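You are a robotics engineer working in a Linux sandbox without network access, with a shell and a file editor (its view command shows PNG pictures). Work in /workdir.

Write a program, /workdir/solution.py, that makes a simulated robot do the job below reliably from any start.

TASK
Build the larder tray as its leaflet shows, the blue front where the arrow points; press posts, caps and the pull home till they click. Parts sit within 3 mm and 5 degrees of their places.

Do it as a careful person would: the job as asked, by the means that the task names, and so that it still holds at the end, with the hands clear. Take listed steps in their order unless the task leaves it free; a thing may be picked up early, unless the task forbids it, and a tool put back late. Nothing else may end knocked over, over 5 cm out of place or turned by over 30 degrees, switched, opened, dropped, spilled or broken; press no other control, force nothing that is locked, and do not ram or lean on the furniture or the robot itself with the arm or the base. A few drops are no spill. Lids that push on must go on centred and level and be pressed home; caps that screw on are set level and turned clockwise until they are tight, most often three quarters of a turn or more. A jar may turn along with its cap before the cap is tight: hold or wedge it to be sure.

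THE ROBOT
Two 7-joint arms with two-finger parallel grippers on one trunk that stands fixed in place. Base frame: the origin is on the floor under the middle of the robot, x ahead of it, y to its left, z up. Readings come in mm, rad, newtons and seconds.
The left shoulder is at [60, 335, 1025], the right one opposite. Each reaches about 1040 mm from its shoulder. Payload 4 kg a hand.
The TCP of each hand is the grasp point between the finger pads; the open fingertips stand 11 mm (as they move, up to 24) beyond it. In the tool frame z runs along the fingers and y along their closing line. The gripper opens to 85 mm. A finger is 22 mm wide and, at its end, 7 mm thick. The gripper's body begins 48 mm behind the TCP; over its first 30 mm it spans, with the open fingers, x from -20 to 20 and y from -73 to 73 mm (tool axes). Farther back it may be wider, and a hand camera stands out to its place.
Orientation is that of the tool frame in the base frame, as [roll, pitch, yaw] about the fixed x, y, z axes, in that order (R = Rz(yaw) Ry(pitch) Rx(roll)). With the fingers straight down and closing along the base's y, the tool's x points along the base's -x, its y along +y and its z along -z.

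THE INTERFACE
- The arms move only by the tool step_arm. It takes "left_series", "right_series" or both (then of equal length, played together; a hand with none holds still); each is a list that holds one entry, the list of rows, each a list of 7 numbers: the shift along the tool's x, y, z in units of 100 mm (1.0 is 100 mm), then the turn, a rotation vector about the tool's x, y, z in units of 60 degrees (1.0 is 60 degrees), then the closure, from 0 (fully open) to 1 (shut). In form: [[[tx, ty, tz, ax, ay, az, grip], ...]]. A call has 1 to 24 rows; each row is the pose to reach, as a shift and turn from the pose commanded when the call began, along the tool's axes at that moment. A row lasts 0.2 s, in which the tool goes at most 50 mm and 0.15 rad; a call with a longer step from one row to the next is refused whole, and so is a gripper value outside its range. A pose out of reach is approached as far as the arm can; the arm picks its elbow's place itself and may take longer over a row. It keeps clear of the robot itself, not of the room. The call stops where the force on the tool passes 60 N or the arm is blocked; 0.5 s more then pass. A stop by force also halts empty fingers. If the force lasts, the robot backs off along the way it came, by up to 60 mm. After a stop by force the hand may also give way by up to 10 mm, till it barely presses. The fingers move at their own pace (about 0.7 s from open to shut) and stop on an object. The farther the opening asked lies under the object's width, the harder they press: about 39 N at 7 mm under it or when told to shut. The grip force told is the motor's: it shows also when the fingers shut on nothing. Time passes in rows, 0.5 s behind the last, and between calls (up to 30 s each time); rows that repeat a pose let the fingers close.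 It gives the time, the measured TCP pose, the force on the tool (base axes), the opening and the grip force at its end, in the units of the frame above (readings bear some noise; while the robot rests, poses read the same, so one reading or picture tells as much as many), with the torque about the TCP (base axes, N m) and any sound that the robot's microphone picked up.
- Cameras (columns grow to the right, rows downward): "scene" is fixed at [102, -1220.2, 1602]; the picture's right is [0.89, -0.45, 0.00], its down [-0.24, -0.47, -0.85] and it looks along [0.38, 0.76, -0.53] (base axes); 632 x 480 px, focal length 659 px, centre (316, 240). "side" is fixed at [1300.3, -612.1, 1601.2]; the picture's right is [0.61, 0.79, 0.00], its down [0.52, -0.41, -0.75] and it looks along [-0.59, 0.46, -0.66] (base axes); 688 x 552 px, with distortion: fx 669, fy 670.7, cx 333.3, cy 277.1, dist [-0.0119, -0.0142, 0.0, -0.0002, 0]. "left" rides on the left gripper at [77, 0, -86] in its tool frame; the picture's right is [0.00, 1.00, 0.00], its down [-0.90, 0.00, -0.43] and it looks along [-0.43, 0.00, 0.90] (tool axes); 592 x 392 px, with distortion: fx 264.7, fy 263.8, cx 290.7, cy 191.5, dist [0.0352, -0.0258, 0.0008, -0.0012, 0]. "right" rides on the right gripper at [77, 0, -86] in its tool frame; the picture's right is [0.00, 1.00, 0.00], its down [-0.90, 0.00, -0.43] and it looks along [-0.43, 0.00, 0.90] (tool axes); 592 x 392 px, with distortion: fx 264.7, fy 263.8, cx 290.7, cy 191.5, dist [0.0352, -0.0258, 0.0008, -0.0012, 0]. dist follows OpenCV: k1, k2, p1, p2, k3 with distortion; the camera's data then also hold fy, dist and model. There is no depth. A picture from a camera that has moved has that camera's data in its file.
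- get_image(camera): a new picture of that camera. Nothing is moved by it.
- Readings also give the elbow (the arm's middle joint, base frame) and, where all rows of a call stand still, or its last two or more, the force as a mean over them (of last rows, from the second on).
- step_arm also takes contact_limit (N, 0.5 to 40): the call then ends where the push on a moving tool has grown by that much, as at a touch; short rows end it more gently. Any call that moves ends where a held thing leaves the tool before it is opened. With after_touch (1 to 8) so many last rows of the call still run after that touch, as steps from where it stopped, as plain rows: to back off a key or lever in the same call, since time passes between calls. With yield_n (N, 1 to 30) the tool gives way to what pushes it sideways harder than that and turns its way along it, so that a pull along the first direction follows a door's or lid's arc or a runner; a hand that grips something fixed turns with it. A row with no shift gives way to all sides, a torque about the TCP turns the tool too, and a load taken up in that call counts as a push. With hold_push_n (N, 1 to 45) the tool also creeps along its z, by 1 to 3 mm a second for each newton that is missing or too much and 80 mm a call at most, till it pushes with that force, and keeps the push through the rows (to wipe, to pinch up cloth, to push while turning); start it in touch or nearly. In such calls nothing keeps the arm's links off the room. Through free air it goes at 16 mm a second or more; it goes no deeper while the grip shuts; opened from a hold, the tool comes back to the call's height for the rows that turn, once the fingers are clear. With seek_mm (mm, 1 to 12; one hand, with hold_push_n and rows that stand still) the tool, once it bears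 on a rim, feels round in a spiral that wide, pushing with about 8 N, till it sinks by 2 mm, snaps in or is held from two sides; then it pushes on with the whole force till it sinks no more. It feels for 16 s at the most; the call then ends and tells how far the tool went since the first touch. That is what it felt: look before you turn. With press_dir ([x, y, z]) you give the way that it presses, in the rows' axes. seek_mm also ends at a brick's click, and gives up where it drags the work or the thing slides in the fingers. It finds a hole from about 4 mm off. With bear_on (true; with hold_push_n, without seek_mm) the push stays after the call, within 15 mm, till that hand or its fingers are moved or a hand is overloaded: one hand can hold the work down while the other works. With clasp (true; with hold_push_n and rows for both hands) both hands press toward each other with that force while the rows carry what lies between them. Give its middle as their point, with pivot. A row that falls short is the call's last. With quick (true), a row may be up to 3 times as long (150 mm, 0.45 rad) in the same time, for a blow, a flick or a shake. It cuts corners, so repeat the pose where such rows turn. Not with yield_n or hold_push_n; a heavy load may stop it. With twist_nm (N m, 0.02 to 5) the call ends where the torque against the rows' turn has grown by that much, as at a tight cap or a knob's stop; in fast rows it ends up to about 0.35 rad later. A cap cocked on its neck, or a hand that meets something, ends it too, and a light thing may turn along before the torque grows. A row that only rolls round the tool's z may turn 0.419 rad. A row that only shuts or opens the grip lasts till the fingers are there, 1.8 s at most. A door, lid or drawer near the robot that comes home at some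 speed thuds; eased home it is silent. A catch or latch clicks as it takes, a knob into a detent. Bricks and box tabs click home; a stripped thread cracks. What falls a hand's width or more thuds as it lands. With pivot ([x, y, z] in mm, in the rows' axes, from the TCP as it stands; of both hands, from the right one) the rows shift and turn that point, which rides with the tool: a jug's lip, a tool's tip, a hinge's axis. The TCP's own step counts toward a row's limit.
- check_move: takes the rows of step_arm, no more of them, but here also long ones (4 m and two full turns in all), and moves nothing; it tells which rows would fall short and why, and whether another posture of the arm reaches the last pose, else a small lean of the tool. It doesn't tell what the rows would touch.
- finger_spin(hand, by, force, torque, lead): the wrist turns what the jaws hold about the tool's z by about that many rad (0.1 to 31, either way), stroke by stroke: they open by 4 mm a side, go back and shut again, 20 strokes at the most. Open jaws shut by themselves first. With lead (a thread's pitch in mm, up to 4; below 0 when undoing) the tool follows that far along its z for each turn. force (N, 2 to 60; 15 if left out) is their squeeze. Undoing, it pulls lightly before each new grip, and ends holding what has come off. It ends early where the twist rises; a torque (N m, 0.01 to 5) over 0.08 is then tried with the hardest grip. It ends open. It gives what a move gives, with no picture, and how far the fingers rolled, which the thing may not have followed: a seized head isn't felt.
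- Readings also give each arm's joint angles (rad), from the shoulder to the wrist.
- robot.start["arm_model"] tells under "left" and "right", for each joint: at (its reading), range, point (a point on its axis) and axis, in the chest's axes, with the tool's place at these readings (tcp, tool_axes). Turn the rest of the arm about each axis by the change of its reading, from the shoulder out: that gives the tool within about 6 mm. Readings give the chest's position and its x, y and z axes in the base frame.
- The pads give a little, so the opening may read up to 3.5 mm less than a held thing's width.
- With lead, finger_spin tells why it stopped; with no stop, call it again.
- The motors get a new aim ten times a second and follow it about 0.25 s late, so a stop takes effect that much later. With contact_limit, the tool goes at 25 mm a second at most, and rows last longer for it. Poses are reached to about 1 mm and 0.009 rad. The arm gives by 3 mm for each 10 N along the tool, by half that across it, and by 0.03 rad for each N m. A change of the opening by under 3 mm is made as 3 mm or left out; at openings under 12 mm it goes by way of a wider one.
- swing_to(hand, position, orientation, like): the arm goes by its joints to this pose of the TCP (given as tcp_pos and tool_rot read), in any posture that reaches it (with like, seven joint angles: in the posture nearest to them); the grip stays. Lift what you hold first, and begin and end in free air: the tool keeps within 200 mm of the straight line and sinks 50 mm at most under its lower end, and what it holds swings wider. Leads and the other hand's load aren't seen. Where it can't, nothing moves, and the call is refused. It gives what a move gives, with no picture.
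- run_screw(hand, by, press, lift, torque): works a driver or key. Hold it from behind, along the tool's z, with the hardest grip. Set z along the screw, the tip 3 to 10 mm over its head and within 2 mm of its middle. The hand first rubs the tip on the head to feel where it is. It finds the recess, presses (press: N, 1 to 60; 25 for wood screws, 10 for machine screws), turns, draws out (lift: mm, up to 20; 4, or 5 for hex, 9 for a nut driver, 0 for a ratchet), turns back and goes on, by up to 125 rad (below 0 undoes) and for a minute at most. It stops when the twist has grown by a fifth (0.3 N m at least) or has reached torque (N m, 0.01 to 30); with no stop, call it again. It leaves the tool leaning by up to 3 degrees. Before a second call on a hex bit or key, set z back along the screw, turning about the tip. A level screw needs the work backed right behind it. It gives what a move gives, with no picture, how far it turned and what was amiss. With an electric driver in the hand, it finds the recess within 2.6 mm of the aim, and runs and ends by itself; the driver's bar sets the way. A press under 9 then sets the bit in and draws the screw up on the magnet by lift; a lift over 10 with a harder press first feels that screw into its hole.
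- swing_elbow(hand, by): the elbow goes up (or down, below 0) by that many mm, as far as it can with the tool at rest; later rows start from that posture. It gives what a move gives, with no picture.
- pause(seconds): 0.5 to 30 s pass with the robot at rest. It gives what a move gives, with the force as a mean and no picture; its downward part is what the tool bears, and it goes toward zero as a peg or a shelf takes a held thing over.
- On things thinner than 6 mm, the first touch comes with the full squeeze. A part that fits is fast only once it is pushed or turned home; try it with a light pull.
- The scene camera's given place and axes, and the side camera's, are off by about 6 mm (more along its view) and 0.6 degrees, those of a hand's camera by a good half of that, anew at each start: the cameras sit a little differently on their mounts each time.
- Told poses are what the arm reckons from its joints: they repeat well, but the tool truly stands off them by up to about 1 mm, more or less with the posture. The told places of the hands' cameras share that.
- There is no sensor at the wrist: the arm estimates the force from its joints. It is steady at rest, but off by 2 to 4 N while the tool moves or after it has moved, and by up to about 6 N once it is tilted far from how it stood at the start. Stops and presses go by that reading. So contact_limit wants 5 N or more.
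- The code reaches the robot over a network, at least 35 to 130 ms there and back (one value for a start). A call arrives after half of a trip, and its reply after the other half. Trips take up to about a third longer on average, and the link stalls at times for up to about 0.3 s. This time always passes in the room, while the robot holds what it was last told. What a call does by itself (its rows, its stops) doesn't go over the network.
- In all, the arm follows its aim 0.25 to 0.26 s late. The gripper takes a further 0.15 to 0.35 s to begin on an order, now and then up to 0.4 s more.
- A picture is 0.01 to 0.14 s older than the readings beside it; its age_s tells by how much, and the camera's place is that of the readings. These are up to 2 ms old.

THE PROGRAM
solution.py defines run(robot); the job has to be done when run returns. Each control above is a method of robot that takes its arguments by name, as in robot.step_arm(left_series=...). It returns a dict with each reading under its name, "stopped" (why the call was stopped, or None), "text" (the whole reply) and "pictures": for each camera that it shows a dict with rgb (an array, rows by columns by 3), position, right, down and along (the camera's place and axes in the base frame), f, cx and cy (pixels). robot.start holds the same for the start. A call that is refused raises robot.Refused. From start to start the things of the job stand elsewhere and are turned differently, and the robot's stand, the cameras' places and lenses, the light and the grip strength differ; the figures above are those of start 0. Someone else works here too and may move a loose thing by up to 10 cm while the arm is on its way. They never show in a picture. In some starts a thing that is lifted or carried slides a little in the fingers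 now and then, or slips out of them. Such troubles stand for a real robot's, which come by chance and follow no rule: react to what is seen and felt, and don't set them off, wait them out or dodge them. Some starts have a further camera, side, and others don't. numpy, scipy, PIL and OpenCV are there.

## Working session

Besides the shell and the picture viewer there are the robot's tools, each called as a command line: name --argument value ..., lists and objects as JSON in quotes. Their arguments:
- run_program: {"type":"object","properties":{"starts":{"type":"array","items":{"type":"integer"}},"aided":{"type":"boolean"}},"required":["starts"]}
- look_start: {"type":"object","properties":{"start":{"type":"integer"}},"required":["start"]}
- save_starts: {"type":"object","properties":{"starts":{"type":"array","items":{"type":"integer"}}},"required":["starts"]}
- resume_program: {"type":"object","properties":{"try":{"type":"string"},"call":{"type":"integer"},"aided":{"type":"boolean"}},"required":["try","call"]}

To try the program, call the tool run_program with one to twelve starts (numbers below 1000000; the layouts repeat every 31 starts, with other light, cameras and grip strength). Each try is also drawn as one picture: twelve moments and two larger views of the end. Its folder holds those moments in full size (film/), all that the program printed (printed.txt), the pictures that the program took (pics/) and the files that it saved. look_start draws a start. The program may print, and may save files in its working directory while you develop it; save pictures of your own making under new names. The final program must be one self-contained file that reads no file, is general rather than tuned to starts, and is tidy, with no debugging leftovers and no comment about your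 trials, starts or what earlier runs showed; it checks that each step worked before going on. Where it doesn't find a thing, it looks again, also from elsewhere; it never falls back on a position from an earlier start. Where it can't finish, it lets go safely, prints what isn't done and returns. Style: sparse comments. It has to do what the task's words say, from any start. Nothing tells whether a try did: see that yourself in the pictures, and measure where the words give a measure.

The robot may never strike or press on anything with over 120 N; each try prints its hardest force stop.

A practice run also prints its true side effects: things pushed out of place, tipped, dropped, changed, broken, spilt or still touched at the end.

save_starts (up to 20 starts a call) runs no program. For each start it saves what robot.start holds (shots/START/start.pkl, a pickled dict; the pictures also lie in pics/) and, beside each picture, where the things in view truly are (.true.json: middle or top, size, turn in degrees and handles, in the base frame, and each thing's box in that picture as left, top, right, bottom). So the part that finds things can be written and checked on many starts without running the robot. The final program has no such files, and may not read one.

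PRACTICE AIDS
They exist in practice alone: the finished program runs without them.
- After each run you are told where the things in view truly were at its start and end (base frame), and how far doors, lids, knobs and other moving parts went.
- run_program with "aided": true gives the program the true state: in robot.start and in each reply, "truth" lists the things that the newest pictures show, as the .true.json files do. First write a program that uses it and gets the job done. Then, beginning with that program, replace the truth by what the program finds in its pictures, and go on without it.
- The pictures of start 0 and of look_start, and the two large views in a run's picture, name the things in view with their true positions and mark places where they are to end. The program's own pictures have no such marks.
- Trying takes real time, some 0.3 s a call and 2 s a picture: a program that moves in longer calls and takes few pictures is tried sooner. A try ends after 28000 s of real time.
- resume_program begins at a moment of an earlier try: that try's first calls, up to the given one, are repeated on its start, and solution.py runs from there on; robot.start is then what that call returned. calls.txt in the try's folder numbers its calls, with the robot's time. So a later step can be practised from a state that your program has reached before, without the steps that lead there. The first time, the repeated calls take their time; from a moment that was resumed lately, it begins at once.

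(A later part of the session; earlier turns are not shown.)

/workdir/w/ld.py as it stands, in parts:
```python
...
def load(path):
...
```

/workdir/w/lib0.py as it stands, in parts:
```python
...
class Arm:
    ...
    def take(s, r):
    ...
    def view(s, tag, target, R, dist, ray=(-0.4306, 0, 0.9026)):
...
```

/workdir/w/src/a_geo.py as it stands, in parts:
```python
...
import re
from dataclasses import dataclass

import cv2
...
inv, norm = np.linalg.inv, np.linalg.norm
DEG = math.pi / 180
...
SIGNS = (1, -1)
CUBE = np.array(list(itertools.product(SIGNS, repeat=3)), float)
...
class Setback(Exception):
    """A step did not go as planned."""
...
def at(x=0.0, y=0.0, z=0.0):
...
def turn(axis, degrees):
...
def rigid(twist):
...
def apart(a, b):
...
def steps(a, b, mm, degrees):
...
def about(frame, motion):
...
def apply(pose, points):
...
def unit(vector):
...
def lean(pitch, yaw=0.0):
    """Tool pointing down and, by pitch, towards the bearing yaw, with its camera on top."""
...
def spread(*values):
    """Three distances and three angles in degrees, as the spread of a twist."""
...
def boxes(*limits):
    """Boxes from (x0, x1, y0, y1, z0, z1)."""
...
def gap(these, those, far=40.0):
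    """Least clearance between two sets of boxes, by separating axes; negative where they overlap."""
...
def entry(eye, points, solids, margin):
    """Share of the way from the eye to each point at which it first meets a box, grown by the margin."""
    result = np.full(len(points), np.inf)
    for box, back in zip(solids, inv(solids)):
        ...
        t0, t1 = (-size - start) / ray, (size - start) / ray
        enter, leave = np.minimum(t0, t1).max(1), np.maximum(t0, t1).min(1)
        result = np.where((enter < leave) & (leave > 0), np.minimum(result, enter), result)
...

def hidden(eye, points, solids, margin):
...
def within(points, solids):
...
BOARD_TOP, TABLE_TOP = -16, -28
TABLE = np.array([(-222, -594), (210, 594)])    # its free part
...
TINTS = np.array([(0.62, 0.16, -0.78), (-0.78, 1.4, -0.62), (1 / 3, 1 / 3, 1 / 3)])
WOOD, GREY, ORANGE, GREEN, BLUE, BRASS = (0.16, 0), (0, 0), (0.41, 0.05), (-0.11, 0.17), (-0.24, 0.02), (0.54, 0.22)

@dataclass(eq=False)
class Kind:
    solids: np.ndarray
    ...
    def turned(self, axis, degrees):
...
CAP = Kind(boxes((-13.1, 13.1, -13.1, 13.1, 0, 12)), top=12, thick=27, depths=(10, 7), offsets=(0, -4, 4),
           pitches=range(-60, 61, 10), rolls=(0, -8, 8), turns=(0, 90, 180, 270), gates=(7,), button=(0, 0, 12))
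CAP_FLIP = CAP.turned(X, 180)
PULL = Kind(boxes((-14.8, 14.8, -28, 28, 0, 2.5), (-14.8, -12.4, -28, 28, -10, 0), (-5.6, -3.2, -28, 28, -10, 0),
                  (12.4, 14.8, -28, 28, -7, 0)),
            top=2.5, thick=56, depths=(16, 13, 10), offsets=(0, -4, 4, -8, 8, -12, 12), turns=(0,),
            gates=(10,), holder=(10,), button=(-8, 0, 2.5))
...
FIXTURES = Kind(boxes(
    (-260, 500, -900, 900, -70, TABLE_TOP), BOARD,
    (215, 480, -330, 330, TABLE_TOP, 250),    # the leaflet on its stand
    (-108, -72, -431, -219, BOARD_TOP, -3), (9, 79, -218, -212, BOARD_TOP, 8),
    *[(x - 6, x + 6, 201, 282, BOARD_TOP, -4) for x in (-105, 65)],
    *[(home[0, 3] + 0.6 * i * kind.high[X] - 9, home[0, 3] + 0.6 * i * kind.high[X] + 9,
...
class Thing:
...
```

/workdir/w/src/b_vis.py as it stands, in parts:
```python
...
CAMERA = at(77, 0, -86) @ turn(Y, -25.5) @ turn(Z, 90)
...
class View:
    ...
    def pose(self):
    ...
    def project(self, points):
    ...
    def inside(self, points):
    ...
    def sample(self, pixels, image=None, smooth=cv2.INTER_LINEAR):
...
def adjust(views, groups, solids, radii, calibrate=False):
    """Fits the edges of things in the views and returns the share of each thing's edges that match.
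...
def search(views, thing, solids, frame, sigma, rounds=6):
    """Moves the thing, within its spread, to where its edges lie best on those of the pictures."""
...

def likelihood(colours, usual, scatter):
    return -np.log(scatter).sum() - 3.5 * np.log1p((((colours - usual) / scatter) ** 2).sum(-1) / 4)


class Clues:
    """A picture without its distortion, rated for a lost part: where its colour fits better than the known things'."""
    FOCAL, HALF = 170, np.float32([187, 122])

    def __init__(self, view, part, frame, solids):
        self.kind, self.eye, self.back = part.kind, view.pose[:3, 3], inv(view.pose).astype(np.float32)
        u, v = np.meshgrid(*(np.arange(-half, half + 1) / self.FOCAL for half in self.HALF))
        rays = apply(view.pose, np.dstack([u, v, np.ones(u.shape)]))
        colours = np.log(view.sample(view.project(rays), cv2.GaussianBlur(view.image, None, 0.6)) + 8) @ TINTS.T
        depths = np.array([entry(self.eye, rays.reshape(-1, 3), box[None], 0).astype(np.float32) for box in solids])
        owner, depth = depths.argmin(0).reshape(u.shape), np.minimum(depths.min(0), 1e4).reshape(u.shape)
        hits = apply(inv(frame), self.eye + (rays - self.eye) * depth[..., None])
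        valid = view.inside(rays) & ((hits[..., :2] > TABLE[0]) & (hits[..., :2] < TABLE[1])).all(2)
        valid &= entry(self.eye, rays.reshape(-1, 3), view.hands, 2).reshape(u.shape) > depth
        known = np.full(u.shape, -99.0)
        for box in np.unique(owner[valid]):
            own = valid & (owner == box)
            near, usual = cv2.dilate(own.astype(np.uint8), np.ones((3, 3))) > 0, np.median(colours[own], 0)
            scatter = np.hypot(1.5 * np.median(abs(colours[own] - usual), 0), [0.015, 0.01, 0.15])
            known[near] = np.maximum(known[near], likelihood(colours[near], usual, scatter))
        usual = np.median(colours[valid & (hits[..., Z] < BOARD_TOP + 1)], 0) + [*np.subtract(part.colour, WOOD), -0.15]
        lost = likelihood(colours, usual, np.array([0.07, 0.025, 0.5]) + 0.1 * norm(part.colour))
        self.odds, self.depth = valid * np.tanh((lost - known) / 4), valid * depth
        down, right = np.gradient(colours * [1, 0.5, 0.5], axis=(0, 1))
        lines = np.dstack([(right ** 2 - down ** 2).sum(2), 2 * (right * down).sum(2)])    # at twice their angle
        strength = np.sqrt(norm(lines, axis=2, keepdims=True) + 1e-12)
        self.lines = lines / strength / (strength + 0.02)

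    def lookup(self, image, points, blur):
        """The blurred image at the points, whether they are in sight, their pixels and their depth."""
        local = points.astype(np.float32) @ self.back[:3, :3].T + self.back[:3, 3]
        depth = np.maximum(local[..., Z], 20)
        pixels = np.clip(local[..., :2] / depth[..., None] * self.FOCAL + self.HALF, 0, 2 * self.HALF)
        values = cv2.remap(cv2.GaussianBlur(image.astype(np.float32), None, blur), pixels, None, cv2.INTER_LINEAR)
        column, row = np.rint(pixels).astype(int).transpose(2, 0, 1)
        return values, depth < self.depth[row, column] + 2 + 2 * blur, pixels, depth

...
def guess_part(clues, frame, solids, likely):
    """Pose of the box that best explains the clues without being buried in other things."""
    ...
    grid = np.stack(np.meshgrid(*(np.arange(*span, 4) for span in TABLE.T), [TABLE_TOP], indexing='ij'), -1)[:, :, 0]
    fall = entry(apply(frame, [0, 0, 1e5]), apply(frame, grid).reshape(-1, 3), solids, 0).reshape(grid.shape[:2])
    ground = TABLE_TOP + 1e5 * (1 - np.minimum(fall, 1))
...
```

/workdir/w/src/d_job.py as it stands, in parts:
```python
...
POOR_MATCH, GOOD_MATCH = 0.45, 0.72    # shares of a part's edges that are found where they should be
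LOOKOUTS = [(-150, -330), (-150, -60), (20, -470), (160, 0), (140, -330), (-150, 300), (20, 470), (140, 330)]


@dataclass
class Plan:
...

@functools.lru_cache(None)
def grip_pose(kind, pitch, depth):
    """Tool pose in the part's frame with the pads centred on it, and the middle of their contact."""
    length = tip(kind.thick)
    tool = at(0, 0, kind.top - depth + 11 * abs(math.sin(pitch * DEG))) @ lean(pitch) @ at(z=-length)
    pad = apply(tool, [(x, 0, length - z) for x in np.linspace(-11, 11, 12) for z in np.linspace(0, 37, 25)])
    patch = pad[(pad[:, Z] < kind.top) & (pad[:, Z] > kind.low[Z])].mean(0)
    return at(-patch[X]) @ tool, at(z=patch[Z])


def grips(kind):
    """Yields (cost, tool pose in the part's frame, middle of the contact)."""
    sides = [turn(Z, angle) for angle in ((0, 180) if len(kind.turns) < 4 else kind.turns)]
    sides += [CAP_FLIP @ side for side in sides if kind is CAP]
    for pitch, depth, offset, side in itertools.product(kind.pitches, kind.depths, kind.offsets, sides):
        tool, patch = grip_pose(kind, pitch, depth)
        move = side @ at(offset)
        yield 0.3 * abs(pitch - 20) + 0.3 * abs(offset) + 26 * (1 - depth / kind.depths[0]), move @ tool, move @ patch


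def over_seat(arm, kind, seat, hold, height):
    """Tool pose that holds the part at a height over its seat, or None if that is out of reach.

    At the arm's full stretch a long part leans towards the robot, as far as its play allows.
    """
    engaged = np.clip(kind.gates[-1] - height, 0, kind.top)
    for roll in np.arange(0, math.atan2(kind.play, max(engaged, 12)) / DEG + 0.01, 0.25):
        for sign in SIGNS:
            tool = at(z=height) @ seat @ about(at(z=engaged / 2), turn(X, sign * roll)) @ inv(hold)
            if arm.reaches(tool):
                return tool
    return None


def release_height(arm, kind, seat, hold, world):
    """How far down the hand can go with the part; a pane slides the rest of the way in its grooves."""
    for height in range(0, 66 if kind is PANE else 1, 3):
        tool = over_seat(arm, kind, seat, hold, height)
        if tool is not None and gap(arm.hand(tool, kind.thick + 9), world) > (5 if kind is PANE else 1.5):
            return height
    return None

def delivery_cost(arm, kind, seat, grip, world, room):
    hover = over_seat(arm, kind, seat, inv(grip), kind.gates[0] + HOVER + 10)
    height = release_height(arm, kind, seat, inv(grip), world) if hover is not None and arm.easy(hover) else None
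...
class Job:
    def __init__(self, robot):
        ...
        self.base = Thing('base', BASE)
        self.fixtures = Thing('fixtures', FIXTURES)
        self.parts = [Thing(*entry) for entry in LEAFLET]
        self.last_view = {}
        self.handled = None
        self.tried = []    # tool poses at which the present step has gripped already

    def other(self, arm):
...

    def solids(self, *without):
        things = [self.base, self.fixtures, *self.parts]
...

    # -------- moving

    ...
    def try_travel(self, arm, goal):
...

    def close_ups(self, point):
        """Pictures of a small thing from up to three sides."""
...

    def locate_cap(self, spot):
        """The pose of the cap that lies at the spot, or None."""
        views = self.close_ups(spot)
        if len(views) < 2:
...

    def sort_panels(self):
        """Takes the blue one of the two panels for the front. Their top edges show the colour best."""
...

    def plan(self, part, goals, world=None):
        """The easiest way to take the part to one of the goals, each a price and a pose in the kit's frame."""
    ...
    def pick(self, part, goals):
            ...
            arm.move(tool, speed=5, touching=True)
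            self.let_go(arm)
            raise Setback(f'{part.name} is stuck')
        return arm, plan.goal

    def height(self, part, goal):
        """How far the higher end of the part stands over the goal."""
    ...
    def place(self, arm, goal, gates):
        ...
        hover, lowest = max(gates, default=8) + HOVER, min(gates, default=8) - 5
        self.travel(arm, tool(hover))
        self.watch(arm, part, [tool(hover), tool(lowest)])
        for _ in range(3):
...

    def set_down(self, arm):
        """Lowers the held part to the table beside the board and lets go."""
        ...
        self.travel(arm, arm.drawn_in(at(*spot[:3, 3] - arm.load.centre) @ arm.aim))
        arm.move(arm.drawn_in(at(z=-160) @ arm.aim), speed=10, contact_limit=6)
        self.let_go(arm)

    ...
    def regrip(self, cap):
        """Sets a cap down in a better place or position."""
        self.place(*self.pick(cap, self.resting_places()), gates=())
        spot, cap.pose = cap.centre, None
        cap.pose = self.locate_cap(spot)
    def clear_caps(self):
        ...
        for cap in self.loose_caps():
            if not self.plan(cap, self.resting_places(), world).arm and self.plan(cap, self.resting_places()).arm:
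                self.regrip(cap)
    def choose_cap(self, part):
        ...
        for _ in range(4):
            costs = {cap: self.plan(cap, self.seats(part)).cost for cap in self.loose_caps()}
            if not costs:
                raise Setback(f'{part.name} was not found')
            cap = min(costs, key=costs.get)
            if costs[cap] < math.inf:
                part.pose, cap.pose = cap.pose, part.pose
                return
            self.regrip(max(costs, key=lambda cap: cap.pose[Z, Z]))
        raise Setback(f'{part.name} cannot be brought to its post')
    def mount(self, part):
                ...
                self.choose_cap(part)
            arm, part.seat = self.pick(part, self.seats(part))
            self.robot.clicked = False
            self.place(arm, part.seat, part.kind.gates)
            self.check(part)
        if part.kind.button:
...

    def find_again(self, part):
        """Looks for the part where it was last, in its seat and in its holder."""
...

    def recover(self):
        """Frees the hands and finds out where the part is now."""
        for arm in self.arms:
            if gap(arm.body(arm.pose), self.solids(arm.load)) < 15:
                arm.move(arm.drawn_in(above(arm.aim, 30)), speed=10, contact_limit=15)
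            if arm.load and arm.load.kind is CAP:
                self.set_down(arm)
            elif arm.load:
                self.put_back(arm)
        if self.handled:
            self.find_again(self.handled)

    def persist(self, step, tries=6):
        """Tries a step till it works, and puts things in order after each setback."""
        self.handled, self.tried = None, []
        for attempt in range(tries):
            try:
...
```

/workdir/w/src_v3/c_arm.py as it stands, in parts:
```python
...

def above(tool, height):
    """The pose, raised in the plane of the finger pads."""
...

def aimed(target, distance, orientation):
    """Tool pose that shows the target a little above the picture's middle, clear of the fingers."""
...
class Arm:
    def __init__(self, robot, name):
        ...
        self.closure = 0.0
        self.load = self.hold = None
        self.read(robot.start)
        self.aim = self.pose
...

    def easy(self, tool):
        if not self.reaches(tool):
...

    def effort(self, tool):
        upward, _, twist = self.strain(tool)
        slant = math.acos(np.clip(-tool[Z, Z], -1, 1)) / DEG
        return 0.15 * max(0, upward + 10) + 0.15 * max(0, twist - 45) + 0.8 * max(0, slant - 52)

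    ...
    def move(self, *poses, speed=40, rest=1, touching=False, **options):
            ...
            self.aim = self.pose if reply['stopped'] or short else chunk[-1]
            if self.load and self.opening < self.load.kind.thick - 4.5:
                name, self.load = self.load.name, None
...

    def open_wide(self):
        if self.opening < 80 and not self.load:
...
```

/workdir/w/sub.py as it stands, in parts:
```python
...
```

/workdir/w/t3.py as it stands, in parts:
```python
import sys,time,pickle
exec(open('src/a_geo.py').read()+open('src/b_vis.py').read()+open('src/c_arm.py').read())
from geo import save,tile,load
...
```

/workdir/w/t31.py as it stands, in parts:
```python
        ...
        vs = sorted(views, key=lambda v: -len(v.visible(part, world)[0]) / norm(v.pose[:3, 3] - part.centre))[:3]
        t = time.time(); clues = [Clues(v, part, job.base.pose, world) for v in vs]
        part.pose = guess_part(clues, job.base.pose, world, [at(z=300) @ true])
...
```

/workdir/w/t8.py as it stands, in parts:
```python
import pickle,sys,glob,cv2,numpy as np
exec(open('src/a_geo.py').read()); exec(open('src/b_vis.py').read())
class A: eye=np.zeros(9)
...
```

View /workdir/w/a.png

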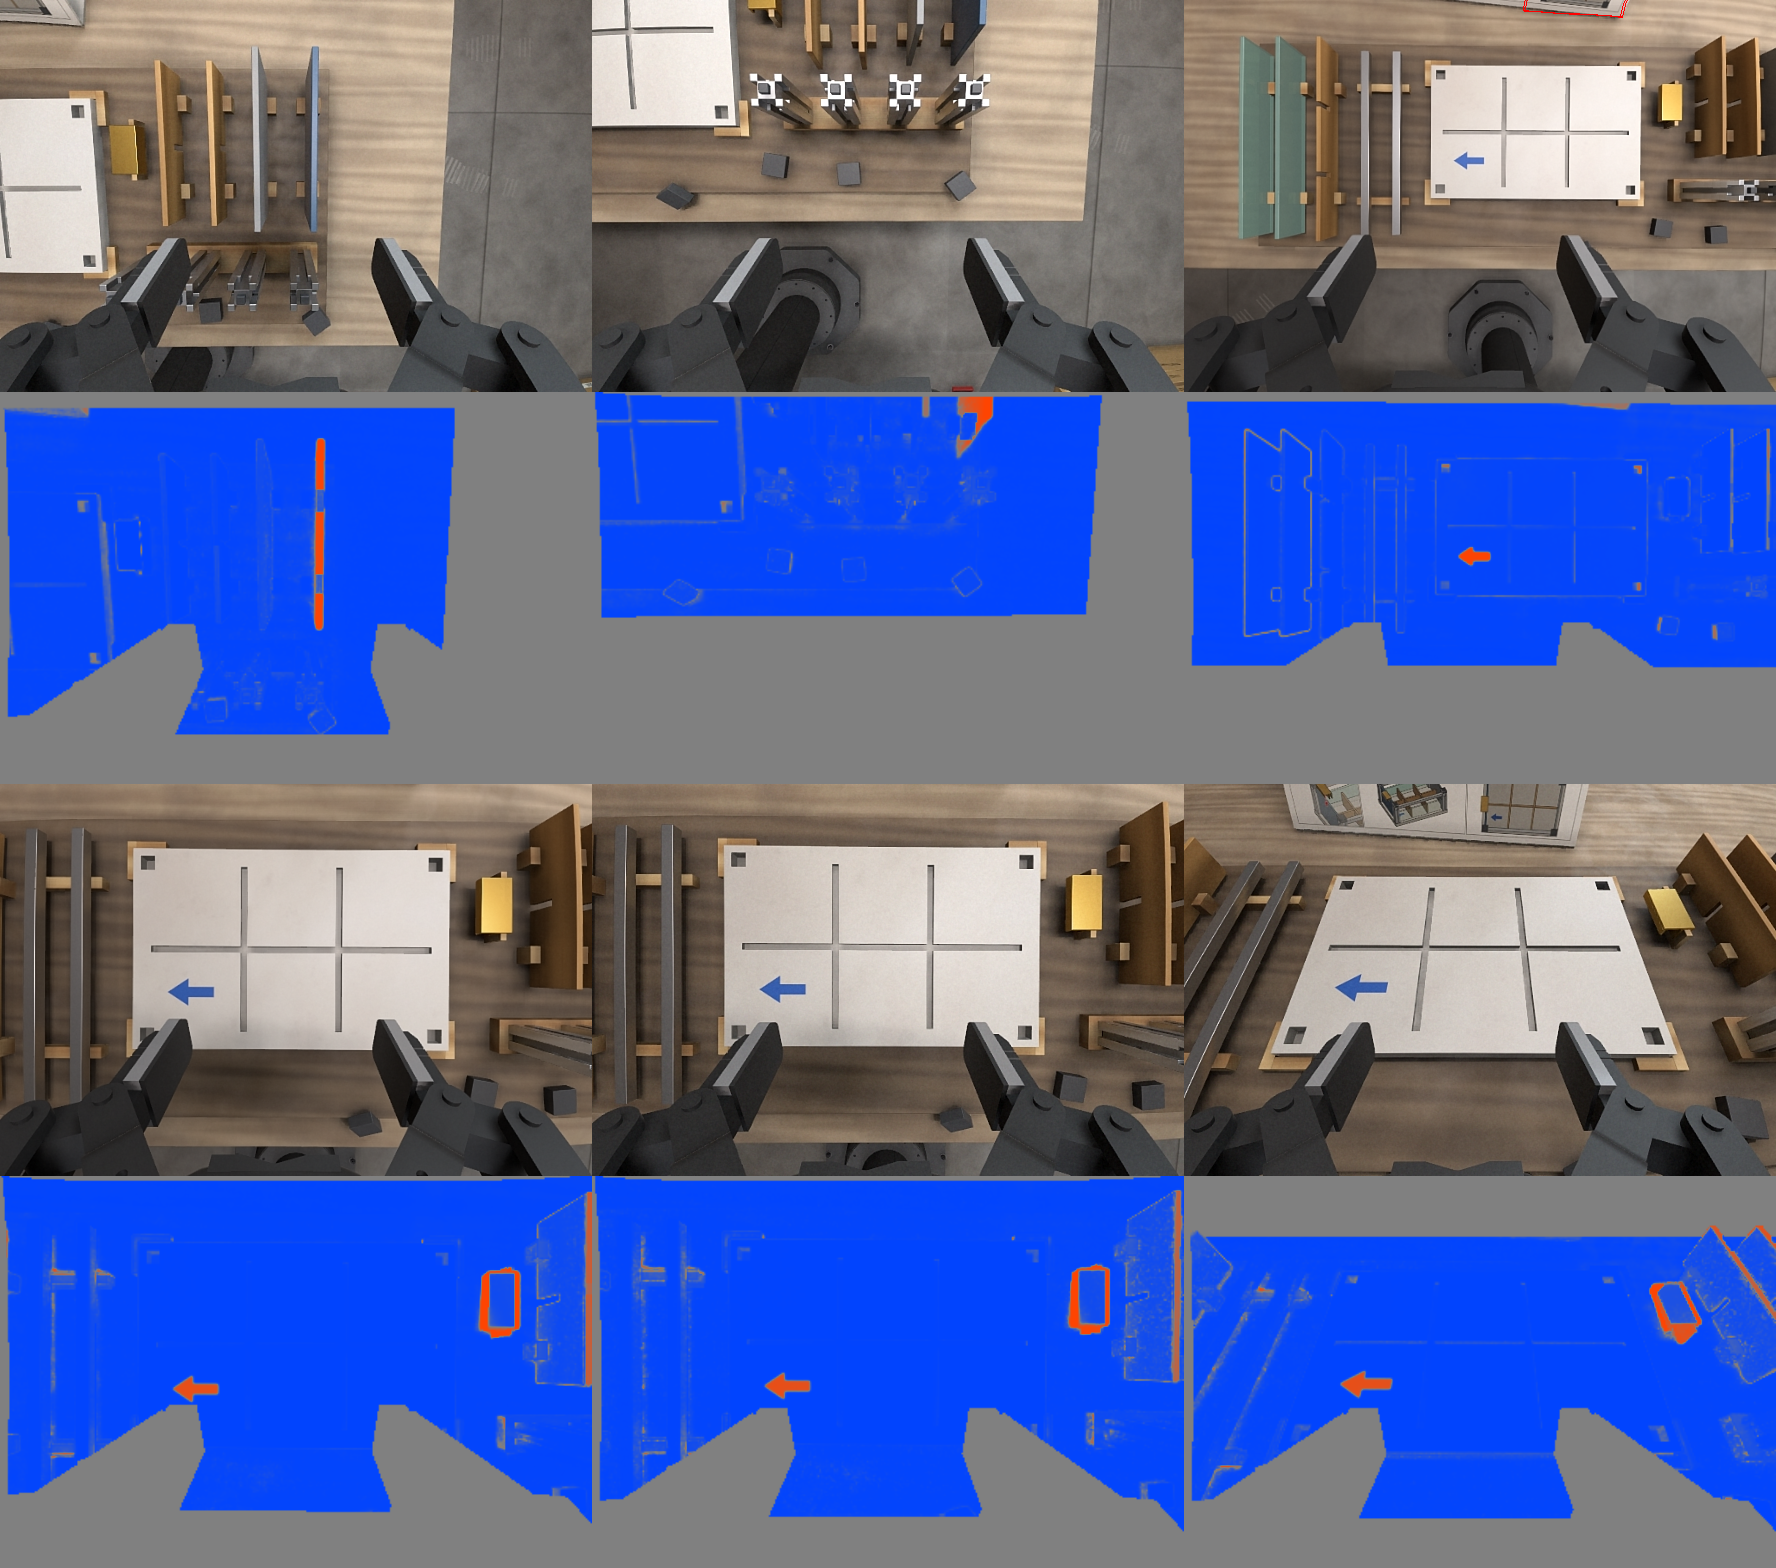

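```bash
cd /workdir/w/src; python3 - <<'EOF'
exec(open('../sub.py').read())
s = open('b_vis.py').read()
s = cut(s, "def likelihood(", "    def lookup", '''def likelihood(colours, usual, scatter):
    return -np.log(scatter).sum() - 3.5 * np.log1p((((colours - usual) / scatter) ** 2).sum(-1) / 4)


class Clues:
    """A picture without its distortion, rated for a lost part: where its colour fits better than the known things'."""
    FOCAL, HALF = 170, np.float32([200, 132])

    def __init__(self, view, part, frame, things):
        self.kind, self.eye, self.back = part.kind, view.pose[:3, 3], inv(view.pose).astype(np.float32)
        u, v = np.meshgrid(*(np.arange(-half, half + 1) / self.FOCAL for half in self.HALF))
        rays = apply(view.pose, np.dstack([u, v, np.ones(u.shape)]))
        colours = np.log(view.sample(view.project(rays), cv2.GaussianBlur(view.image, None, 0.6)) + 8) @ TINTS.T
        depths = np.array([entry(self.eye, rays, thing.solids, 0) for thing in things])
        depth = np.minimum(depths.min(0), 1e4)
        hits = apply(inv(frame), self.eye + (rays - self.eye) * depth[..., None])
        valid = view.inside(rays) & (entry(self.eye, rays, view.hands, 2) > depth)
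        valid &= ((hits[..., :2] > TABLE[0]) & (hits[..., :2] < TABLE[1])).all(2)
        wood = valid & (hits[..., Z] < BOARD_TOP + 0.1)
        light = np.median(colours[wood], 0) - [*WOOD, 0.15]

        def painted(colour):
            return light + [*colour, 0], np.array([0.07, 0.025, 0.5]) + 0.1 * norm(colour)

        def plain(region):
            usual = np.median(colours[region], 0)
            return usual, np.hypot(1.5 * np.median(abs(colours[region] - usual), 0), [0.015, 0.01, 0.15])

        regions = [(valid & ~wood & (own == depth), painted(thing.colour)) for thing, own in zip(things, depths)]
        floors = [valid & (abs(hits[..., Z] - level) < 0.1) for level in (TABLE_TOP, BOARD_TOP, 0)]
        regions += [(floor, plain(floor)) for floor in floors if floor.sum() > 2000]
        known = likelihood(colours, *painted(WOOD)) - 99 * (valid & ~wood)
        for region, model in regions:
            near = cv2.dilate(region.astype(np.uint8), np.ones((3, 3))) > 0
            known[near] = np.maximum(known[near], likelihood(colours[near], *model))
        self.odds = valid * np.tanh((likelihood(colours, *painted(part.colour)) - known) / 4)
        self.depth = valid * depth
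        down, right = np.gradient(colours * [1, 0.5, 0.5], axis=(0, 1))
        lines = np.dstack([(right ** 2 - down ** 2).sum(2), 2 * (right * down).sum(2)])    # at twice their angle
        strength = np.sqrt(norm(lines, axis=2, keepdims=True) + 1e-12)
        self.lines = lines / strength / (strength + 0.02)

''')
s = sub(s, '''        regions = [(valid & ~wood & (own == depth), painted(thing.colour)) for thing, own in zip(things, depths)]
        floors = [valid & (abs(hits[..., Z] - level) < 0.1) for level in (TABLE_TOP, BOARD_TOP, 0)]
        regions += [(floor, plain(floor)) for floor in floors if floor.sum() > 2000]
        known = likelihood(colours, *painted(WOOD)) - 99 * (valid & ~wood)
''', '''        floors = [valid & (abs(hits[..., Z] - level) < 0.1) for level in (TABLE_TOP, BOARD_TOP, 0)]
        floors = [floor for floor in floors if floor.sum() > 2000]
        rest = valid & ~np.any(floors, 0)
        regions = [(floor, plain(floor)) for floor in floors] + [(rest & wood, painted(WOOD))]
        regions += [(rest & ~wood & (own == depth), painted(thing.colour)) for thing, own in zip(things, depths)]
        known = np.full(u.shape, -99.0)
''')
s = sub(s, "fall = entry(apply(frame, [0, 0, 1e5]), apply(frame, grid).reshape(-1, 3), solids, 0).reshape(grid.shape[:2])", "fall = entry(apply(frame, [0, 0, 1e5]), apply(frame, grid), solids, 0)")
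open('b_vis.py', 'w').write(s)
s = open('a_geo.py').read()
s = sub(s, "np.full(len(points), np.inf)", "np.full(np.shape(points)[:-1], np.inf)")
s = sub(s, "np.minimum(t0, t1).max(1), np.maximum(t0, t1).min(1)", "np.minimum(t0, t1).max(-1), np.maximum(t0, t1).min(-1)")
open('a_geo.py', 'w').write(s)
s = open('d_job.py').read()
s = sub(s, "Thing('fixtures', FIXTURES)", "Thing('fixtures', FIXTURES, ORANGE)")
s = cut(s, "    def solids(self, *without):", "    # -------- moving", '''    def things(self, *without):
        return [t for t in (self.base, self.fixtures, *self.parts) if t.pose is not None and t not in without]

    def solids(self, *without):
        return np.concatenate([boxes((0, 1, 0, 1, 0, 1))] + [thing.solids for thing in self.things(*without)])

''')
open('d_job.py', 'w').write(s)
EOF
cd /workdir; sed -i 's/Clues(v, part, job.base.pose, world)/Clues(v, part, job.base.pose, job.things(part))/' w/t31.py; export OMP_NUM_THREADS=1 OPENBLAS_NUM_THREADS=1; (python3 w/t31.py 027_start1007 0 2 4 5 7 9 10 11 13 17 > w/o1.txt &  python3 w/t31.py 027_start1013 1 3 6 8 12 14 > w/o2.txt; wait); cat w/o1.txt w/o2.txt
```

```text
post 1 err 22.9 [ 466.  134. 2862.] [  23.  114. 2956.] 8
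post 3 err 12.1 [ 375.   88. 2076.] [ 411.   59. 1855.] 8
long divider err 6.9 [3048.  308. 3413.] [2799.  308. 3386.] 8
cross divider 1 err 2.1 [5701.  659. 9301.] [5676.  646. 9265.] 8
side pane 1 err 16.6 [2247.  237. 2571.] [2188.  225. 2422.] 8
back panel err 24.9 [1038.  267. 1964.] [ 812.  245. 1852.] 8
front panel err 22.0 [1012.  276. 1345.] [ 653.  235. 1468.] 8
rail 1 err 5.6 [1545.  832. 5491.] [1219.  742. 5626.] 7
cap 1 err 2.3 [1390.  165. 1491.] [1348.  151. 1437.] 7
pull err 12.5 [1704.  246. 2591.] [1574.  268. 2426.] 7
post 2 err 16.6 [ 530.  118. 1648.] [ 281.   98. 1791.] 8
post 4 err 16.6 [ 621.  195. 4709.] [ 328.  170. 4314.] 8
cross divider 2 err 8.5 [1334.  236. 2136.] [1192.  236. 2106.] 8
side pane 2 err 50.5 [1406.  213. 1621.] [1358.  208. 1515.] 8
rail 2 err 10.2 [3303.  660. 5109.] [1734.  817. 6824.] 8
cap 2 err 1.4 [ 834.  165. 1071.] [ 817.  162. 1079.] 8
```

```bash
cd /workdir/w/src; python3 - <<'EOF'
exec(open('../sub.py').read())
s = open('c_arm.py').read()
s = cut(s, "def above(", "def aimed", '''def upward(tool):
    """The way up in the plane of the finger pads."""
    return unit([0, 0, 1] - tool[Z, Y] * tool[:3, Y])


def shifted(tool, way, distance):
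    return at(*distance * way) @ tool


''')
s = sub(s, "        self.load = self.hold = None\n", "        self.load = self.hold = self.grip = None    # the held part, its measured pose in the tool frame, the planned grip\n")
s = cut(s, "    def easy(self, tool):", "    def effort", '''    def easy(self, tool, limits=(50, 108, 125)):
        return self.reaches(tool) and all(np.less(self.strain(tool), limits))

''')
s = sub(s, '''        upward, _, twist = self.strain(tool)
''', '''        raised, _, twist = self.strain(tool)
''')
s = sub(s, "max(0, upward + 10)", "max(0, raised + 10)")
s = sub(s, "            if self.load and self.opening < self.load.kind.thick - 4.5:", "            if self.load and (self.opening < 1.5 or 'left the tool' in reply['text']):")
s = sub(s, '''    def open_wide(self):''', '''    def take(self, part, grip):
        """Shuts the jaws on the part; tells whether they hold it."""
        self.jaws(0)
        if -3.5 < self.opening - grip.width < 1.5:
            self.load, self.hold, self.grip = part, inv(grip.pose), grip
        else:
            self.jaws(grip.opening)
        return bool(self.load)

    def let_go(self, way=None):
        self.load = None
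        self.jaws(self.opening + 9.5)
        self.move(self.drawn_in(shifted(self.aim, upward(self.aim) if way is None else way, 50)), speed=15)

    def open_wide(self):''')
open('c_arm.py', 'w').write(s)

s = open('d_job.py').read()
s = cut(s, "@dataclass\nclass Plan:", "@functools.lru_cache(None)\ndef grip_pose", '''LIFTS = [unit([x, y, 1]) for x in (0, -0.5, 0.5) for y in (0, -0.5, 0.5)]
PAD = np.array([(x, 0, -z) for x in np.linspace(-10, 10, 11) for z in np.r_[0.5:8, 9:37:2]])    # from the fingertip


@dataclass(eq=False)
class Grip:
    cost: float
    pose: np.ndarray        # of the tool in the part's frame with the jaws shut,
    approach: np.ndarray    # and before they have turned the part
    width: float
    opening: float


@dataclass
class Plan:
    cost: float
    arm: Arm
    grip: Grip
    goal: np.ndarray = None    # None if the part must change hands first
    way: np.ndarray = None     # from the part to where the hand comes from
    lift: np.ndarray = None


def cheapest(plans):
    return min(filter(None, plans), key=lambda plan: plan.cost, default=None)


''')
s = sub(s, "(140, 330)]\n\n\nLIFTS", "(140, 330)]\nLIFTS")
s = cut(s, "def grips(kind):", "def over_seat", '''@functools.lru_cache(None)
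def grips(kind):
    """The grips from above with which a part can be mounted."""
    sides, found = [turn(Z, angle) for angle in ((0, 180) if len(kind.turns) < 4 else kind.turns)], []
    sides += [CAP_FLIP @ side for side in sides if kind is CAP]
    for pitch, depth, offset, side, roll in itertools.product(kind.pitches, kind.depths, kind.offsets, sides, kind.rolls):
        tool, patch = side @ at(offset) @ np.array(grip_pose(kind, pitch, depth))
        cost = 0.3 * abs(pitch - 20) + 0.3 * abs(offset) + 26 * (1 - depth / kind.depths[0]) + 1.5 * abs(roll)
        found.append(Grip(cost, tool, about(patch, turn(X, roll)) @ tool, kind.thick, kind.thick + 9 + 0.3 * abs(roll)))
    return found


@functools.lru_cache(None)
def odd_grips(kind):
    """Grips from any side, the firmest first: much of the pads on the part, near its middle."""
    rng, size, areas, found = np.random.default_rng(0), 2 * kind.half, np.where(PAD[:, Z] > -8, 2, 4), []
    while len(found) < 16000:
        axis = rng.choice(np.nonzero(size < 62)[0])
        width, point = size[axis], np.where(np.arange(3) == axis, kind.middle, rng.uniform(kind.low - 1, kind.high + 1))
        tips = (at(*point) @ (turn(Z, 90), at(), turn(X, 90))[axis] @ turn(Z, rng.choice((0, 180)))
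                @ turn(Y, rng.choice((rng.uniform(0, 360), 90 * rng.integers(4)))))
        touch = np.all([within(apply(tips @ at(y=sign * (width / 2 - 1)), PAD), kind.solids) for sign in SIGNS], 0)
        roll = rng.normal() * (32 if width < 7 else 10) * rng.integers(2)
        if areas[touch].sum() < 60 or abs(roll) > 50:
            continue
        patch, tool = tips @ at(*np.average(PAD[touch], 0, areas[touch])), tips @ at(z=-tip(width))
        approach, opening = about(patch, turn(X, roll)) @ tool, round(width + rng.uniform(6, 12) + 0.2 * abs(roll))
        if gap(np.concatenate([approach @ hand_solids(opening), tool @ hand_solids(round(width) + 4)]), kind.solids) > 1.5:
            lever = norm(patch[:3, 3] - kind.middle)
            cost = (2000 + 25 * lever) / areas[touch].sum() + 0.5 * abs(roll) + 0.1 * lever
            found.append(Grip(cost, tool, approach, width, opening))
    return sorted(found, key=lambda grip: grip.cost)


def compatible(a, b):
    """Whether two hands can come to these grips, and leave them, one after the other."""
    return all(gap(a.pose @ at(z=-i) @ hand_solids(round(a.width) + 10), b.pose @ at(z=-j) @ hand_solids(round(b.width) + 14)) > room
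               for i, j, room in ((0, 0, 7), (0, 30, 7), (30, 0, 7), (60, 0, 12), (0, 80, 28)))


''')
s = sub(s, '''def delivery_cost(arm, kind, seat, grip, world, room):
    hover =''', '''def delivery_cost(arm, kind, seat, grip, world, room=6):
    if (seat @ grip)[Z, Z] > -0.3 or norm(arm.stretch(seat @ grip)) > REACH + 30:
        return math.inf
    hover =''')
s = cut(s, "    def close_ups(self, point):", "    def locate_cap", '''    def look_round(self, point, distance, part=None):
        """Pictures of a place from up to three sides."""
        arm = min(self.arms, key=lambda arm: norm(arm.shoulder - point))
        world, screens, options, views, rays = self.solids(), self.solids(part), [], [], []
        for bearing, roll, pitch in itertools.product((-50, -25, 0, 25, 50), (-35, -18, 0, 18, 35), (5, 25, 45, 60)):
            tool = aimed(point, distance, turn(Z, bearing) @ turn(X, roll) @ lean(pitch))
            eye = (tool @ CAMERA)[:3, 3]
            if arm.easy(tool) and gap(arm.hand(tool, 85), world) > 20:
                blind = hidden(eye, point + CUBE * [10, 10, 2] + [0, 0, 4], screens, 0).mean()
                options.append((tool, unit(eye - point), 300 * blind))

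        def cost(option):
            tool, ray, blind = option
            alike = sum(max(0, 55 - math.acos(min(1, ray @ other)) / DEG) for other in rays)
            return arm.effort(tool) + 0.1 * apart(arm.aim, tool)[1] + 60 * abs(ray[Z] - 0.83) + alike + blind

        self.park(self.other(arm))
        if arm.tangled():
            self.park(arm)
        while options and len(views) < 3:
            options.sort(key=cost)
            tool, ray, _ = options.pop(0)
            if self.try_travel(arm, tool):
                arm.open_wide()
                views.append(self.look(arm))
                rays.append(ray)
        return views

''')
s = sub(s, "views = self.close_ups(spot)", "views = self.look_round(spot, 160)")
s = sub(s, '''    def sort_panels(self):''', '''    def settle(self, views, part):
        """Fits a roughly known part, trying it every way up; tells whether it is really there."""
        kind, rough, fits = part.kind, part.pose, []
        adjust(views, [self.tray()], self.solids, (4, 2))
        for flip in (at(), *(kind.turned(axis, 180) for axis in (X, Y, Z))):
            part.pose = rough @ flip
            for sigma in (spread(3, 3, 3, 3, 3, 3), spread(1, 1, 1, 1, 1, 1)):
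                sigma[3:] *= np.minimum(1, 50 / np.sqrt(kind.half @ kind.half - kind.half ** 2))
                frame = part.pose @ at(*kind.middle)
                search(views, part, self.solids(part), frame, sigma, 12)
                share = adjust(views, [([part], frame, 2 * sigma)], self.solids, (2.5, 2, 1.5))[part]
            fits.append((share, part.pose))
        share, pose = max(fits, key=lambda fit: fit[0])
        part.pose = max((pose @ kind.turned(X, angle) for angle in kind.tumbles), key=lambda pose: pose[Z, Z])
        return share > 0.55 and gap(part.solids, self.solids(part)) < 6

    def find_again(self, part):
        """Looks for the part round the place where it was last, then all over the table."""
        frame = self.base.pose
        likely = [frame @ place for place in (part.seat, part.home) if place is not None]
        spots = [] if part.kind is CAP else [(x, y) for x, y in LOOKOUTS]
        if part.pose is not None:
            likely.append(part.pose)
            spots.insert(0, np.clip(apply(inv(frame), part.centre)[:2], *TABLE))
        for x, y in spots:
            part.pose = None
            for distance in (300, 180):
                spot = apply(frame, [x, y, 30]) if part.pose is None else part.centre
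                views = self.look_round(spot, distance, part)
                clues = [Clues(view, part, frame, self.things(part)) for view in views]
                part.pose = guess_part(clues, frame, self.solids(part), likely) if clues else None
                if part.pose is None:
                    break
                likely.append(part.pose)
            else:
                if self.settle(views, part):
                    return
        part.pose = None
        if part.kind is not CAP:
            raise Setback(f'{part.name} is lost')

    def sort_panels(self):''')
s = cut(s, "    def plan(self, part, goals, world=None):", "    def height(self", '''    def repeats(self, tool):
        return sum(max(apart(tool, earlier)) < 18 for earlier in self.tried)

    def plan(self, part, goals, world=None):
        """The easiest way to take the part straight to one of the goals, each a price and a pose in the kit's frame."""
        kind, options, best = part.kind, [], None
        world = self.solids(part) if world is None else world
        for grip, arm in itertools.product(grips(kind), self.arms):
            tool = part.pose @ grip.approach
            if tool[Z, Z] < -0.3 and arm.easy(tool) and arm.reaches(shifted(tool, upward(tool), 60)) and self.repeats(tool) < 3:
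                options.append((grip.cost + arm.effort(tool) + 10 * self.repeats(tool), arm, tool, grip))
        for first, arm, tool, grip in sorted(options, key=lambda option: option[0]):
            if best and first >= best.cost:
                break
            way, other = upward(tool), self.other(arm)
            room = min(gap(arm.hand(shifted(tool, way, up), width), world)
                       for up, width in ((0, grip.opening), (0, grip.width), (25, grip.opening)))
            if room < 1.5 or gap(arm.whole(shifted(tool, way, 60)), other.whole(other.park)) < 35:
                continue
            for price, goal in goals:
                seat = self.base.pose @ goal
                swing = apart(tool, seat @ grip.pose)[1]
                cost = first + price + 0.05 * swing
                if swing < 140 and not (best and cost >= best.cost):
                    cost += delivery_cost(arm, kind, seat, grip.pose, world, room)
                    best = cheapest([best, cost < math.inf and Plan(cost, arm, grip, goal, way, LIFTS[0])])
        return best

    def deliveries(self, arm, part, goals):
        """The plans by which the arm could mount the part if it were handed to it, cheapest first."""
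        kind, world, plans = part.kind, self.solids(part), []
        for grip, (price, goal) in itertools.product(grips(kind), goals):
            if np.allclose(grip.pose, grip.approach):
                cost = grip.cost + price + delivery_cost(arm, kind, self.base.pose @ goal, grip.pose, world)
                for tumble in (kind.turned(X, angle) for angle in kind.tumbles if cost < math.inf):
                    plans.append(Plan(cost, arm, replace(grip, pose=tumble @ grip.pose), goal, tumble))
        return sorted(plans, key=lambda plan: plan.cost)

    def rescue(self, part, goals):
        """The easiest way to lift a part from wherever it has fallen, best so that the other hand can take it over."""
        world, best = self.solids(part), None
        takers = {arm: self.deliveries(self.other(arm), part, goals)[:150] for arm in self.arms}

        def sweep(solids, way, distances=(6, 14, 25, 40, 55, 70)):
            return min(gap(shifted(solids, way, distance), world, 6) for distance in distances)

        lifts = sorted(((4 * max(0, -sweep(part.solids, lift)) + 30 * (1 - lift[Z]), lift) for lift in LIFTS), key=lambda o: o[0])
        for grip in odd_grips(part.kind):
            if best and grip.cost + lifts[0][0] > best.cost:
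                break
            tool = part.pose @ grip.approach
            way, hand, shut = -tool[:3, Z], tool @ hand_solids(grip.opening), tool @ hand_solids(round(grip.width) + 2)
            if way[Z] < 0.1 or gap(hand, world, 6) < 0.7:
                continue
            room = min(gap(shut, world, 6), sweep(hand, way, (0, 15, 35, 60)))
            for arm in self.arms:
                if room < 0.7 or not all(arm.easy(pose, (75, 112, 140)) for pose in (tool, shifted(tool, way, 60))):
                    continue
                price, lift = next(((price, lift) for price, lift in lifts
                                    if arm.reaches(shifted(tool, lift, 70)) and sweep(shut, lift) > 0), (math.inf, None))
                cost = grip.cost + price + arm.effort(tool) + 3 * max(0, 4 - room) + 40 * self.repeats(tool)
                if cost < (best.cost if best else math.inf):
                    cost += next((0.3 * plan.cost for plan in takers[arm] if compatible(grip, plan.grip)), 60)
                    best = cheapest([best, Plan(cost, arm, grip, None, way, lift)])
        return best

    def at_home(self, part):
        return part.home is not None and norm(apply(self.base.pose @ part.home, part.kind.middle) - part.centre) < 8

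    def pick(self, part, goals):
        """Looks at the part from close by, grips it and lifts it. Returns the arm and the goal that its grip suits."""
        self.handled = part
        for _ in range(3):
            plan, before = self.plan(part, goals) or self.rescue(part, goals), part.pose
            if not plan:
                raise Setback(f'{part.name} cannot be gripped')
            arm, grip = plan.arm, plan.grip
            self.tried.append(part.pose @ grip.approach)
            self.park(self.other(arm))
            if arm.tangled():
                self.park(arm)
            self.travel(arm, shifted(part.pose @ grip.approach, plan.way, 60))
            arm.jaws(grip.opening)
            play = ((part.pose, spread(2.5, 1.5, 0.3, 0, 0, 0.7)) if self.at_home(part)
                    else (at(*part.centre), spread(1.2, 1.2, 0.3, 0.3, 0.3, 1)))
            if not self.fit([self.look(arm)], part, *play):
                raise Setback(f'{part.name} was not found')
            if max(apart(before, part.pose)) < 5:
                break
        tool = part.pose @ grip.approach
        self.check_wrist(plan, part)
        arm.move(shifted(tool, plan.way, 30), speed=20, rest=0)
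        blocked = arm.move(tool, speed=10, contact_limit=10) and apart(arm.pose, tool)[0] > 2.5
        if not blocked and arm.take(part, grip):
            if not arm.move(shifted(arm.aim, plan.lift, 70 if plan.goal is None else 28), speed=10, contact_limit=8):
                return arm, plan.goal
            arm.move(tool, speed=5, touching=True)
            arm.let_go(plan.way)
            raise Setback(f'{part.name} is stuck')
        arm.move(shifted(tool, plan.way, 50), speed=15)
        raise Setback(f'the fingers missed {part.name}')

    def check_wrist(self, plan, part):
        """A loaded hand cannot change its posture, so the way to the goal must be open before it grips."""
        arm = plan.arm
        if plan.goal is not None:
            over = at(z=max(part.kind.gates) + HOVER) @ self.base.pose @ plan.goal @ plan.grip.pose
            lifted = at(z=max(0, over[Z, 3] - arm.aim[Z, 3])) @ arm.aim
            if not arm.can_follow([arm.drawn_in(pose) for pose in steps(lifted, over, 48, 8.2)]):
                self.park(arm)
                raise Setback(f'the wrist could not carry {part.name} from there')

    def meetings(self, giver, plans):
        """Yields the giver's pose and a plan for the other hand to take the part from it in the air, easiest first."""
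        part, taker, world, options = giver.load, self.other(giver), self.solids(giver.load), []
        rng = np.random.default_rng(len(self.tried))
        spots = rng.uniform([-120, -250, 170], [-40, 250, 260], (2500, 3))
        tools = self.base.pose @ rigid(np.c_[spots, Rotation.random(len(spots), rng).as_rotvec()]) @ inv(giver.hold @ at(*part.kind.middle))
        for tool in tools:
            if giver.easy(tool) and gap(giver.whole(tool), world) > 25:
                first = giver.effort(tool) + np.dot(apart(giver.aim, tool), (0.03, 0.15))
                for plan in plans:
                    meet = tool @ giver.hold @ plan.grip.pose
                    if taker.easy(meet) and taker.easy(meet @ at(z=-80)):
                        options.append((first + plan.cost + taker.effort(meet) + 40 * self.repeats(meet), tool, meet, plan))
        for _, tool, meet, plan in sorted(options, key=lambda option: option[0]):
            rival = np.concatenate([world, giver.whole(tool)])
            if gap(taker.links(meet), rival) > 35 and gap(taker.whole(meet @ at(z=-80)), world) > 25:
                yield tool, plan

    def hand_over(self, giver, goals):
        """Passes the held part to the other hand: in a grip for mounting it, else in one that leaves room for that."""
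        part, taker = giver.load, self.other(giver)
        self.park(taker)
        for attempt in range(3):
            held = replace(giver.grip, pose=inv(giver.hold))
            plans = (plan for plan in self.deliveries(taker, part, goals) if compatible(held, plan.grip))
            plans = list(itertools.islice(plans, 40))
            if not plans:
                later = self.deliveries(giver, part, goals)[:40]
                plans = (Plan(grip.cost, taker, grip, None, at()) for grip in odd_grips(part.kind)[:6000]
                         if np.allclose(grip.pose, grip.approach) and compatible(held, grip)
                         and any(compatible(grip, plan.grip) for plan in later))
                plans = list(itertools.islice(plans, 40))
            for tool, plan in itertools.islice(self.meetings(giver, plans), 40):
                if self.try_travel(giver, tool) and self.try_travel(taker, part.pose @ plan.grip.pose @ at(z=-80)):
                    break
            else:
                raise Setback(f'{part.name} cannot change hands')
            self.tried.append(part.pose @ plan.grip.pose)
            taker.jaws(plan.grip.width + 14)
            self.measure(giver)
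            if compatible(replace(held, pose=inv(giver.hold)), plan.grip) and max(apart(held.pose, inv(giver.hold))) < 12:
                break
            self.park(taker)
        grip, meet = replace(plan.grip, pose=inv(plan.way) @ plan.grip.pose), part.pose @ plan.grip.pose
        self.check_wrist(replace(plan, grip=grip), part)
        taker.move(meet @ at(z=-50), speed=15, rest=0)
        if taker.move(meet, speed=10, contact_limit=8) or not taker.take(part, grip):
            taker.move(meet @ at(z=-80), speed=15)
            raise Setback(f'the second hand missed {part.name}')
        giver.let_go(-giver.aim[:3, Z])
        giver.move(giver.aim @ at(z=-40), speed=20)
        return taker, plan.goal

    def bring(self, arm, goal, goals, gates):
        """Places the held part at the goal; without one, at whichever of the goals suits after a change of hands."""
        for _ in range(3):
            if goal is None:
                arm, goal = self.hand_over(arm, goals)
        if goal is None:
            raise Setback(f'no grip suits {arm.load.name}')
        self.place(arm, goal, gates)

    def skirt(self, arm, goal):
        """Carries a small part round the tray, not across it: no hand could fetch it out of a compartment."""
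        start, end = (apply(inv(self.base.pose) @ tool @ arm.hold, arm.load.kind.middle) for tool in (arm.aim, goal))
        corners = [np.array([x, y, end[Z]]) for x in (-135, 135) for y in (-195, 195)]
        ways = [np.array([start, *via, end]) for count in range(3) for via in itertools.permutations(corners, count)]
        inside = boxes((-85, 85, -145, 145, -99, 999))
        way = min(ways, key=lambda way: norm(np.diff(way, axis=0), axis=1).sum() + 100 * (way[:, X] > 100).sum()
                  + 1000 * sum(hidden(a, b[None], inside, 0)[0] for a, b in zip(way, way[1:])))
        for corner in way[1:-1]:
            self.try_travel(arm, arm.drawn_in(at(*self.base.pose[:3, :3] @ (corner - end)) @ goal))

''')
s = sub(s, '''        self.travel(arm, tool(hover))
''', '''        if kind in (CAP, PULL):
            self.skirt(arm, tool(hover))
        self.travel(arm, tool(hover))
''')
s = cut(s, "        self.let_go(arm)\n        part.pose = self.base.pose @ goal", "    def set_down", '''        arm.let_go()
        part.pose = self.base.pose @ goal

    def homes(self, part):
        return [(0, part.home @ turn(Z, angle)) for angle in part.kind.turns]

    def put_back(self, arm):
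        """Returns the held part to its holder."""
        part, grip = arm.load, inv(arm.hold)

        def cost(goal):
            seat = self.base.pose @ goal
            return 0.05 * apart(arm.aim, seat @ grip)[1] + delivery_cost(arm, part.kind, seat, grip, self.solids(part))

        goal = min((goal for _, goal in self.homes(part)), key=cost)
        self.bring(arm, goal if cost(goal) < math.inf else None, self.homes(part), part.kind.holder)

''')
s = sub(s, "contact_limit=6)\n        self.let_go(arm)", "contact_limit=6)\n        arm.let_go()")
s = sub(s, "        self.place(*self.pick(cap, self.resting_places()), gates=())\n", "        places = self.resting_places()\n        self.bring(*self.pick(cap, places), places, ())\n")
s = sub(s, "if not self.plan(cap, self.resting_places(), world).arm and self.plan(cap, self.resting_places()).arm:", "if not self.plan(cap, self.resting_places(), world) and self.plan(cap, self.resting_places()):")
s = sub(s, '''            costs = {cap: self.plan(cap, self.seats(part)).cost for cap in self.loose_caps()}
            if not costs:
                raise Setback(f'{part.name} was not found')
            cap = min(costs, key=costs.get)
            if costs[cap] < math.inf:
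''', '''            plans = {cap: self.plan(cap, self.seats(part)) for cap in self.loose_caps()}
            if not plans:
                raise Setback(f'{part.name} was not found')
            if any(plans.values()):
                cap = min(filter(plans.get, plans), key=lambda cap: plans[cap].cost)
''')
s = sub(s, "self.regrip(max(costs, key", "self.regrip(max(plans, key")
s = sub(s, '''            arm, part.seat = self.pick(part, self.seats(part))
            self.robot.clicked = False
            self.place(arm, part.seat, part.kind.gates)
''', '''            arm, goal = self.pick(part, self.seats(part))
            self.robot.clicked = False
            self.bring(arm, goal, self.seats(part), part.kind.gates)
            part.seat = inv(self.base.pose) @ part.pose
''')
i = s.rindex("    def find_again(self, part):"); j = s.index("    def recover(self):")
s = s[:i] + s[j:]
s = cut(s, "    def recover(self):", "    def persist", '''    def recover(self):
        """Frees the hands and finds out where the part is now."""
        for arm in self.arms:
            if gap(arm.body(arm.pose), self.solids(arm.load)) < 15:
                arm.move(arm.drawn_in(shifted(arm.aim, upward(arm.aim), 30)), speed=10, contact_limit=15)
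        for arm in self.arms:
            if arm.load and arm.load.home is not None and not self.returning:
                self.returning = True
                self.put_back(arm)
            elif arm.load:
                self.set_down(arm)
        self.returning = False
        if self.handled:
            self.find_again(self.handled)

''')
s = sub(s, "        self.handled = None\n        self.tried", "        self.handled = None\n        self.returning = False\n        self.tried")
s = sub(s, "tries=6", "tries=8")
open('d_job.py', 'w').write(s)
s = open('a_geo.py').read()
s = sub(s, "import dataclass\n", "import dataclass, replace\n")
open('a_geo.py', 'w').write(s)
EOF
grep -n "above(" *.py; python3 -c "exec(open('/workdir/w/ld.py').read())"
```

```text
(no output)
```

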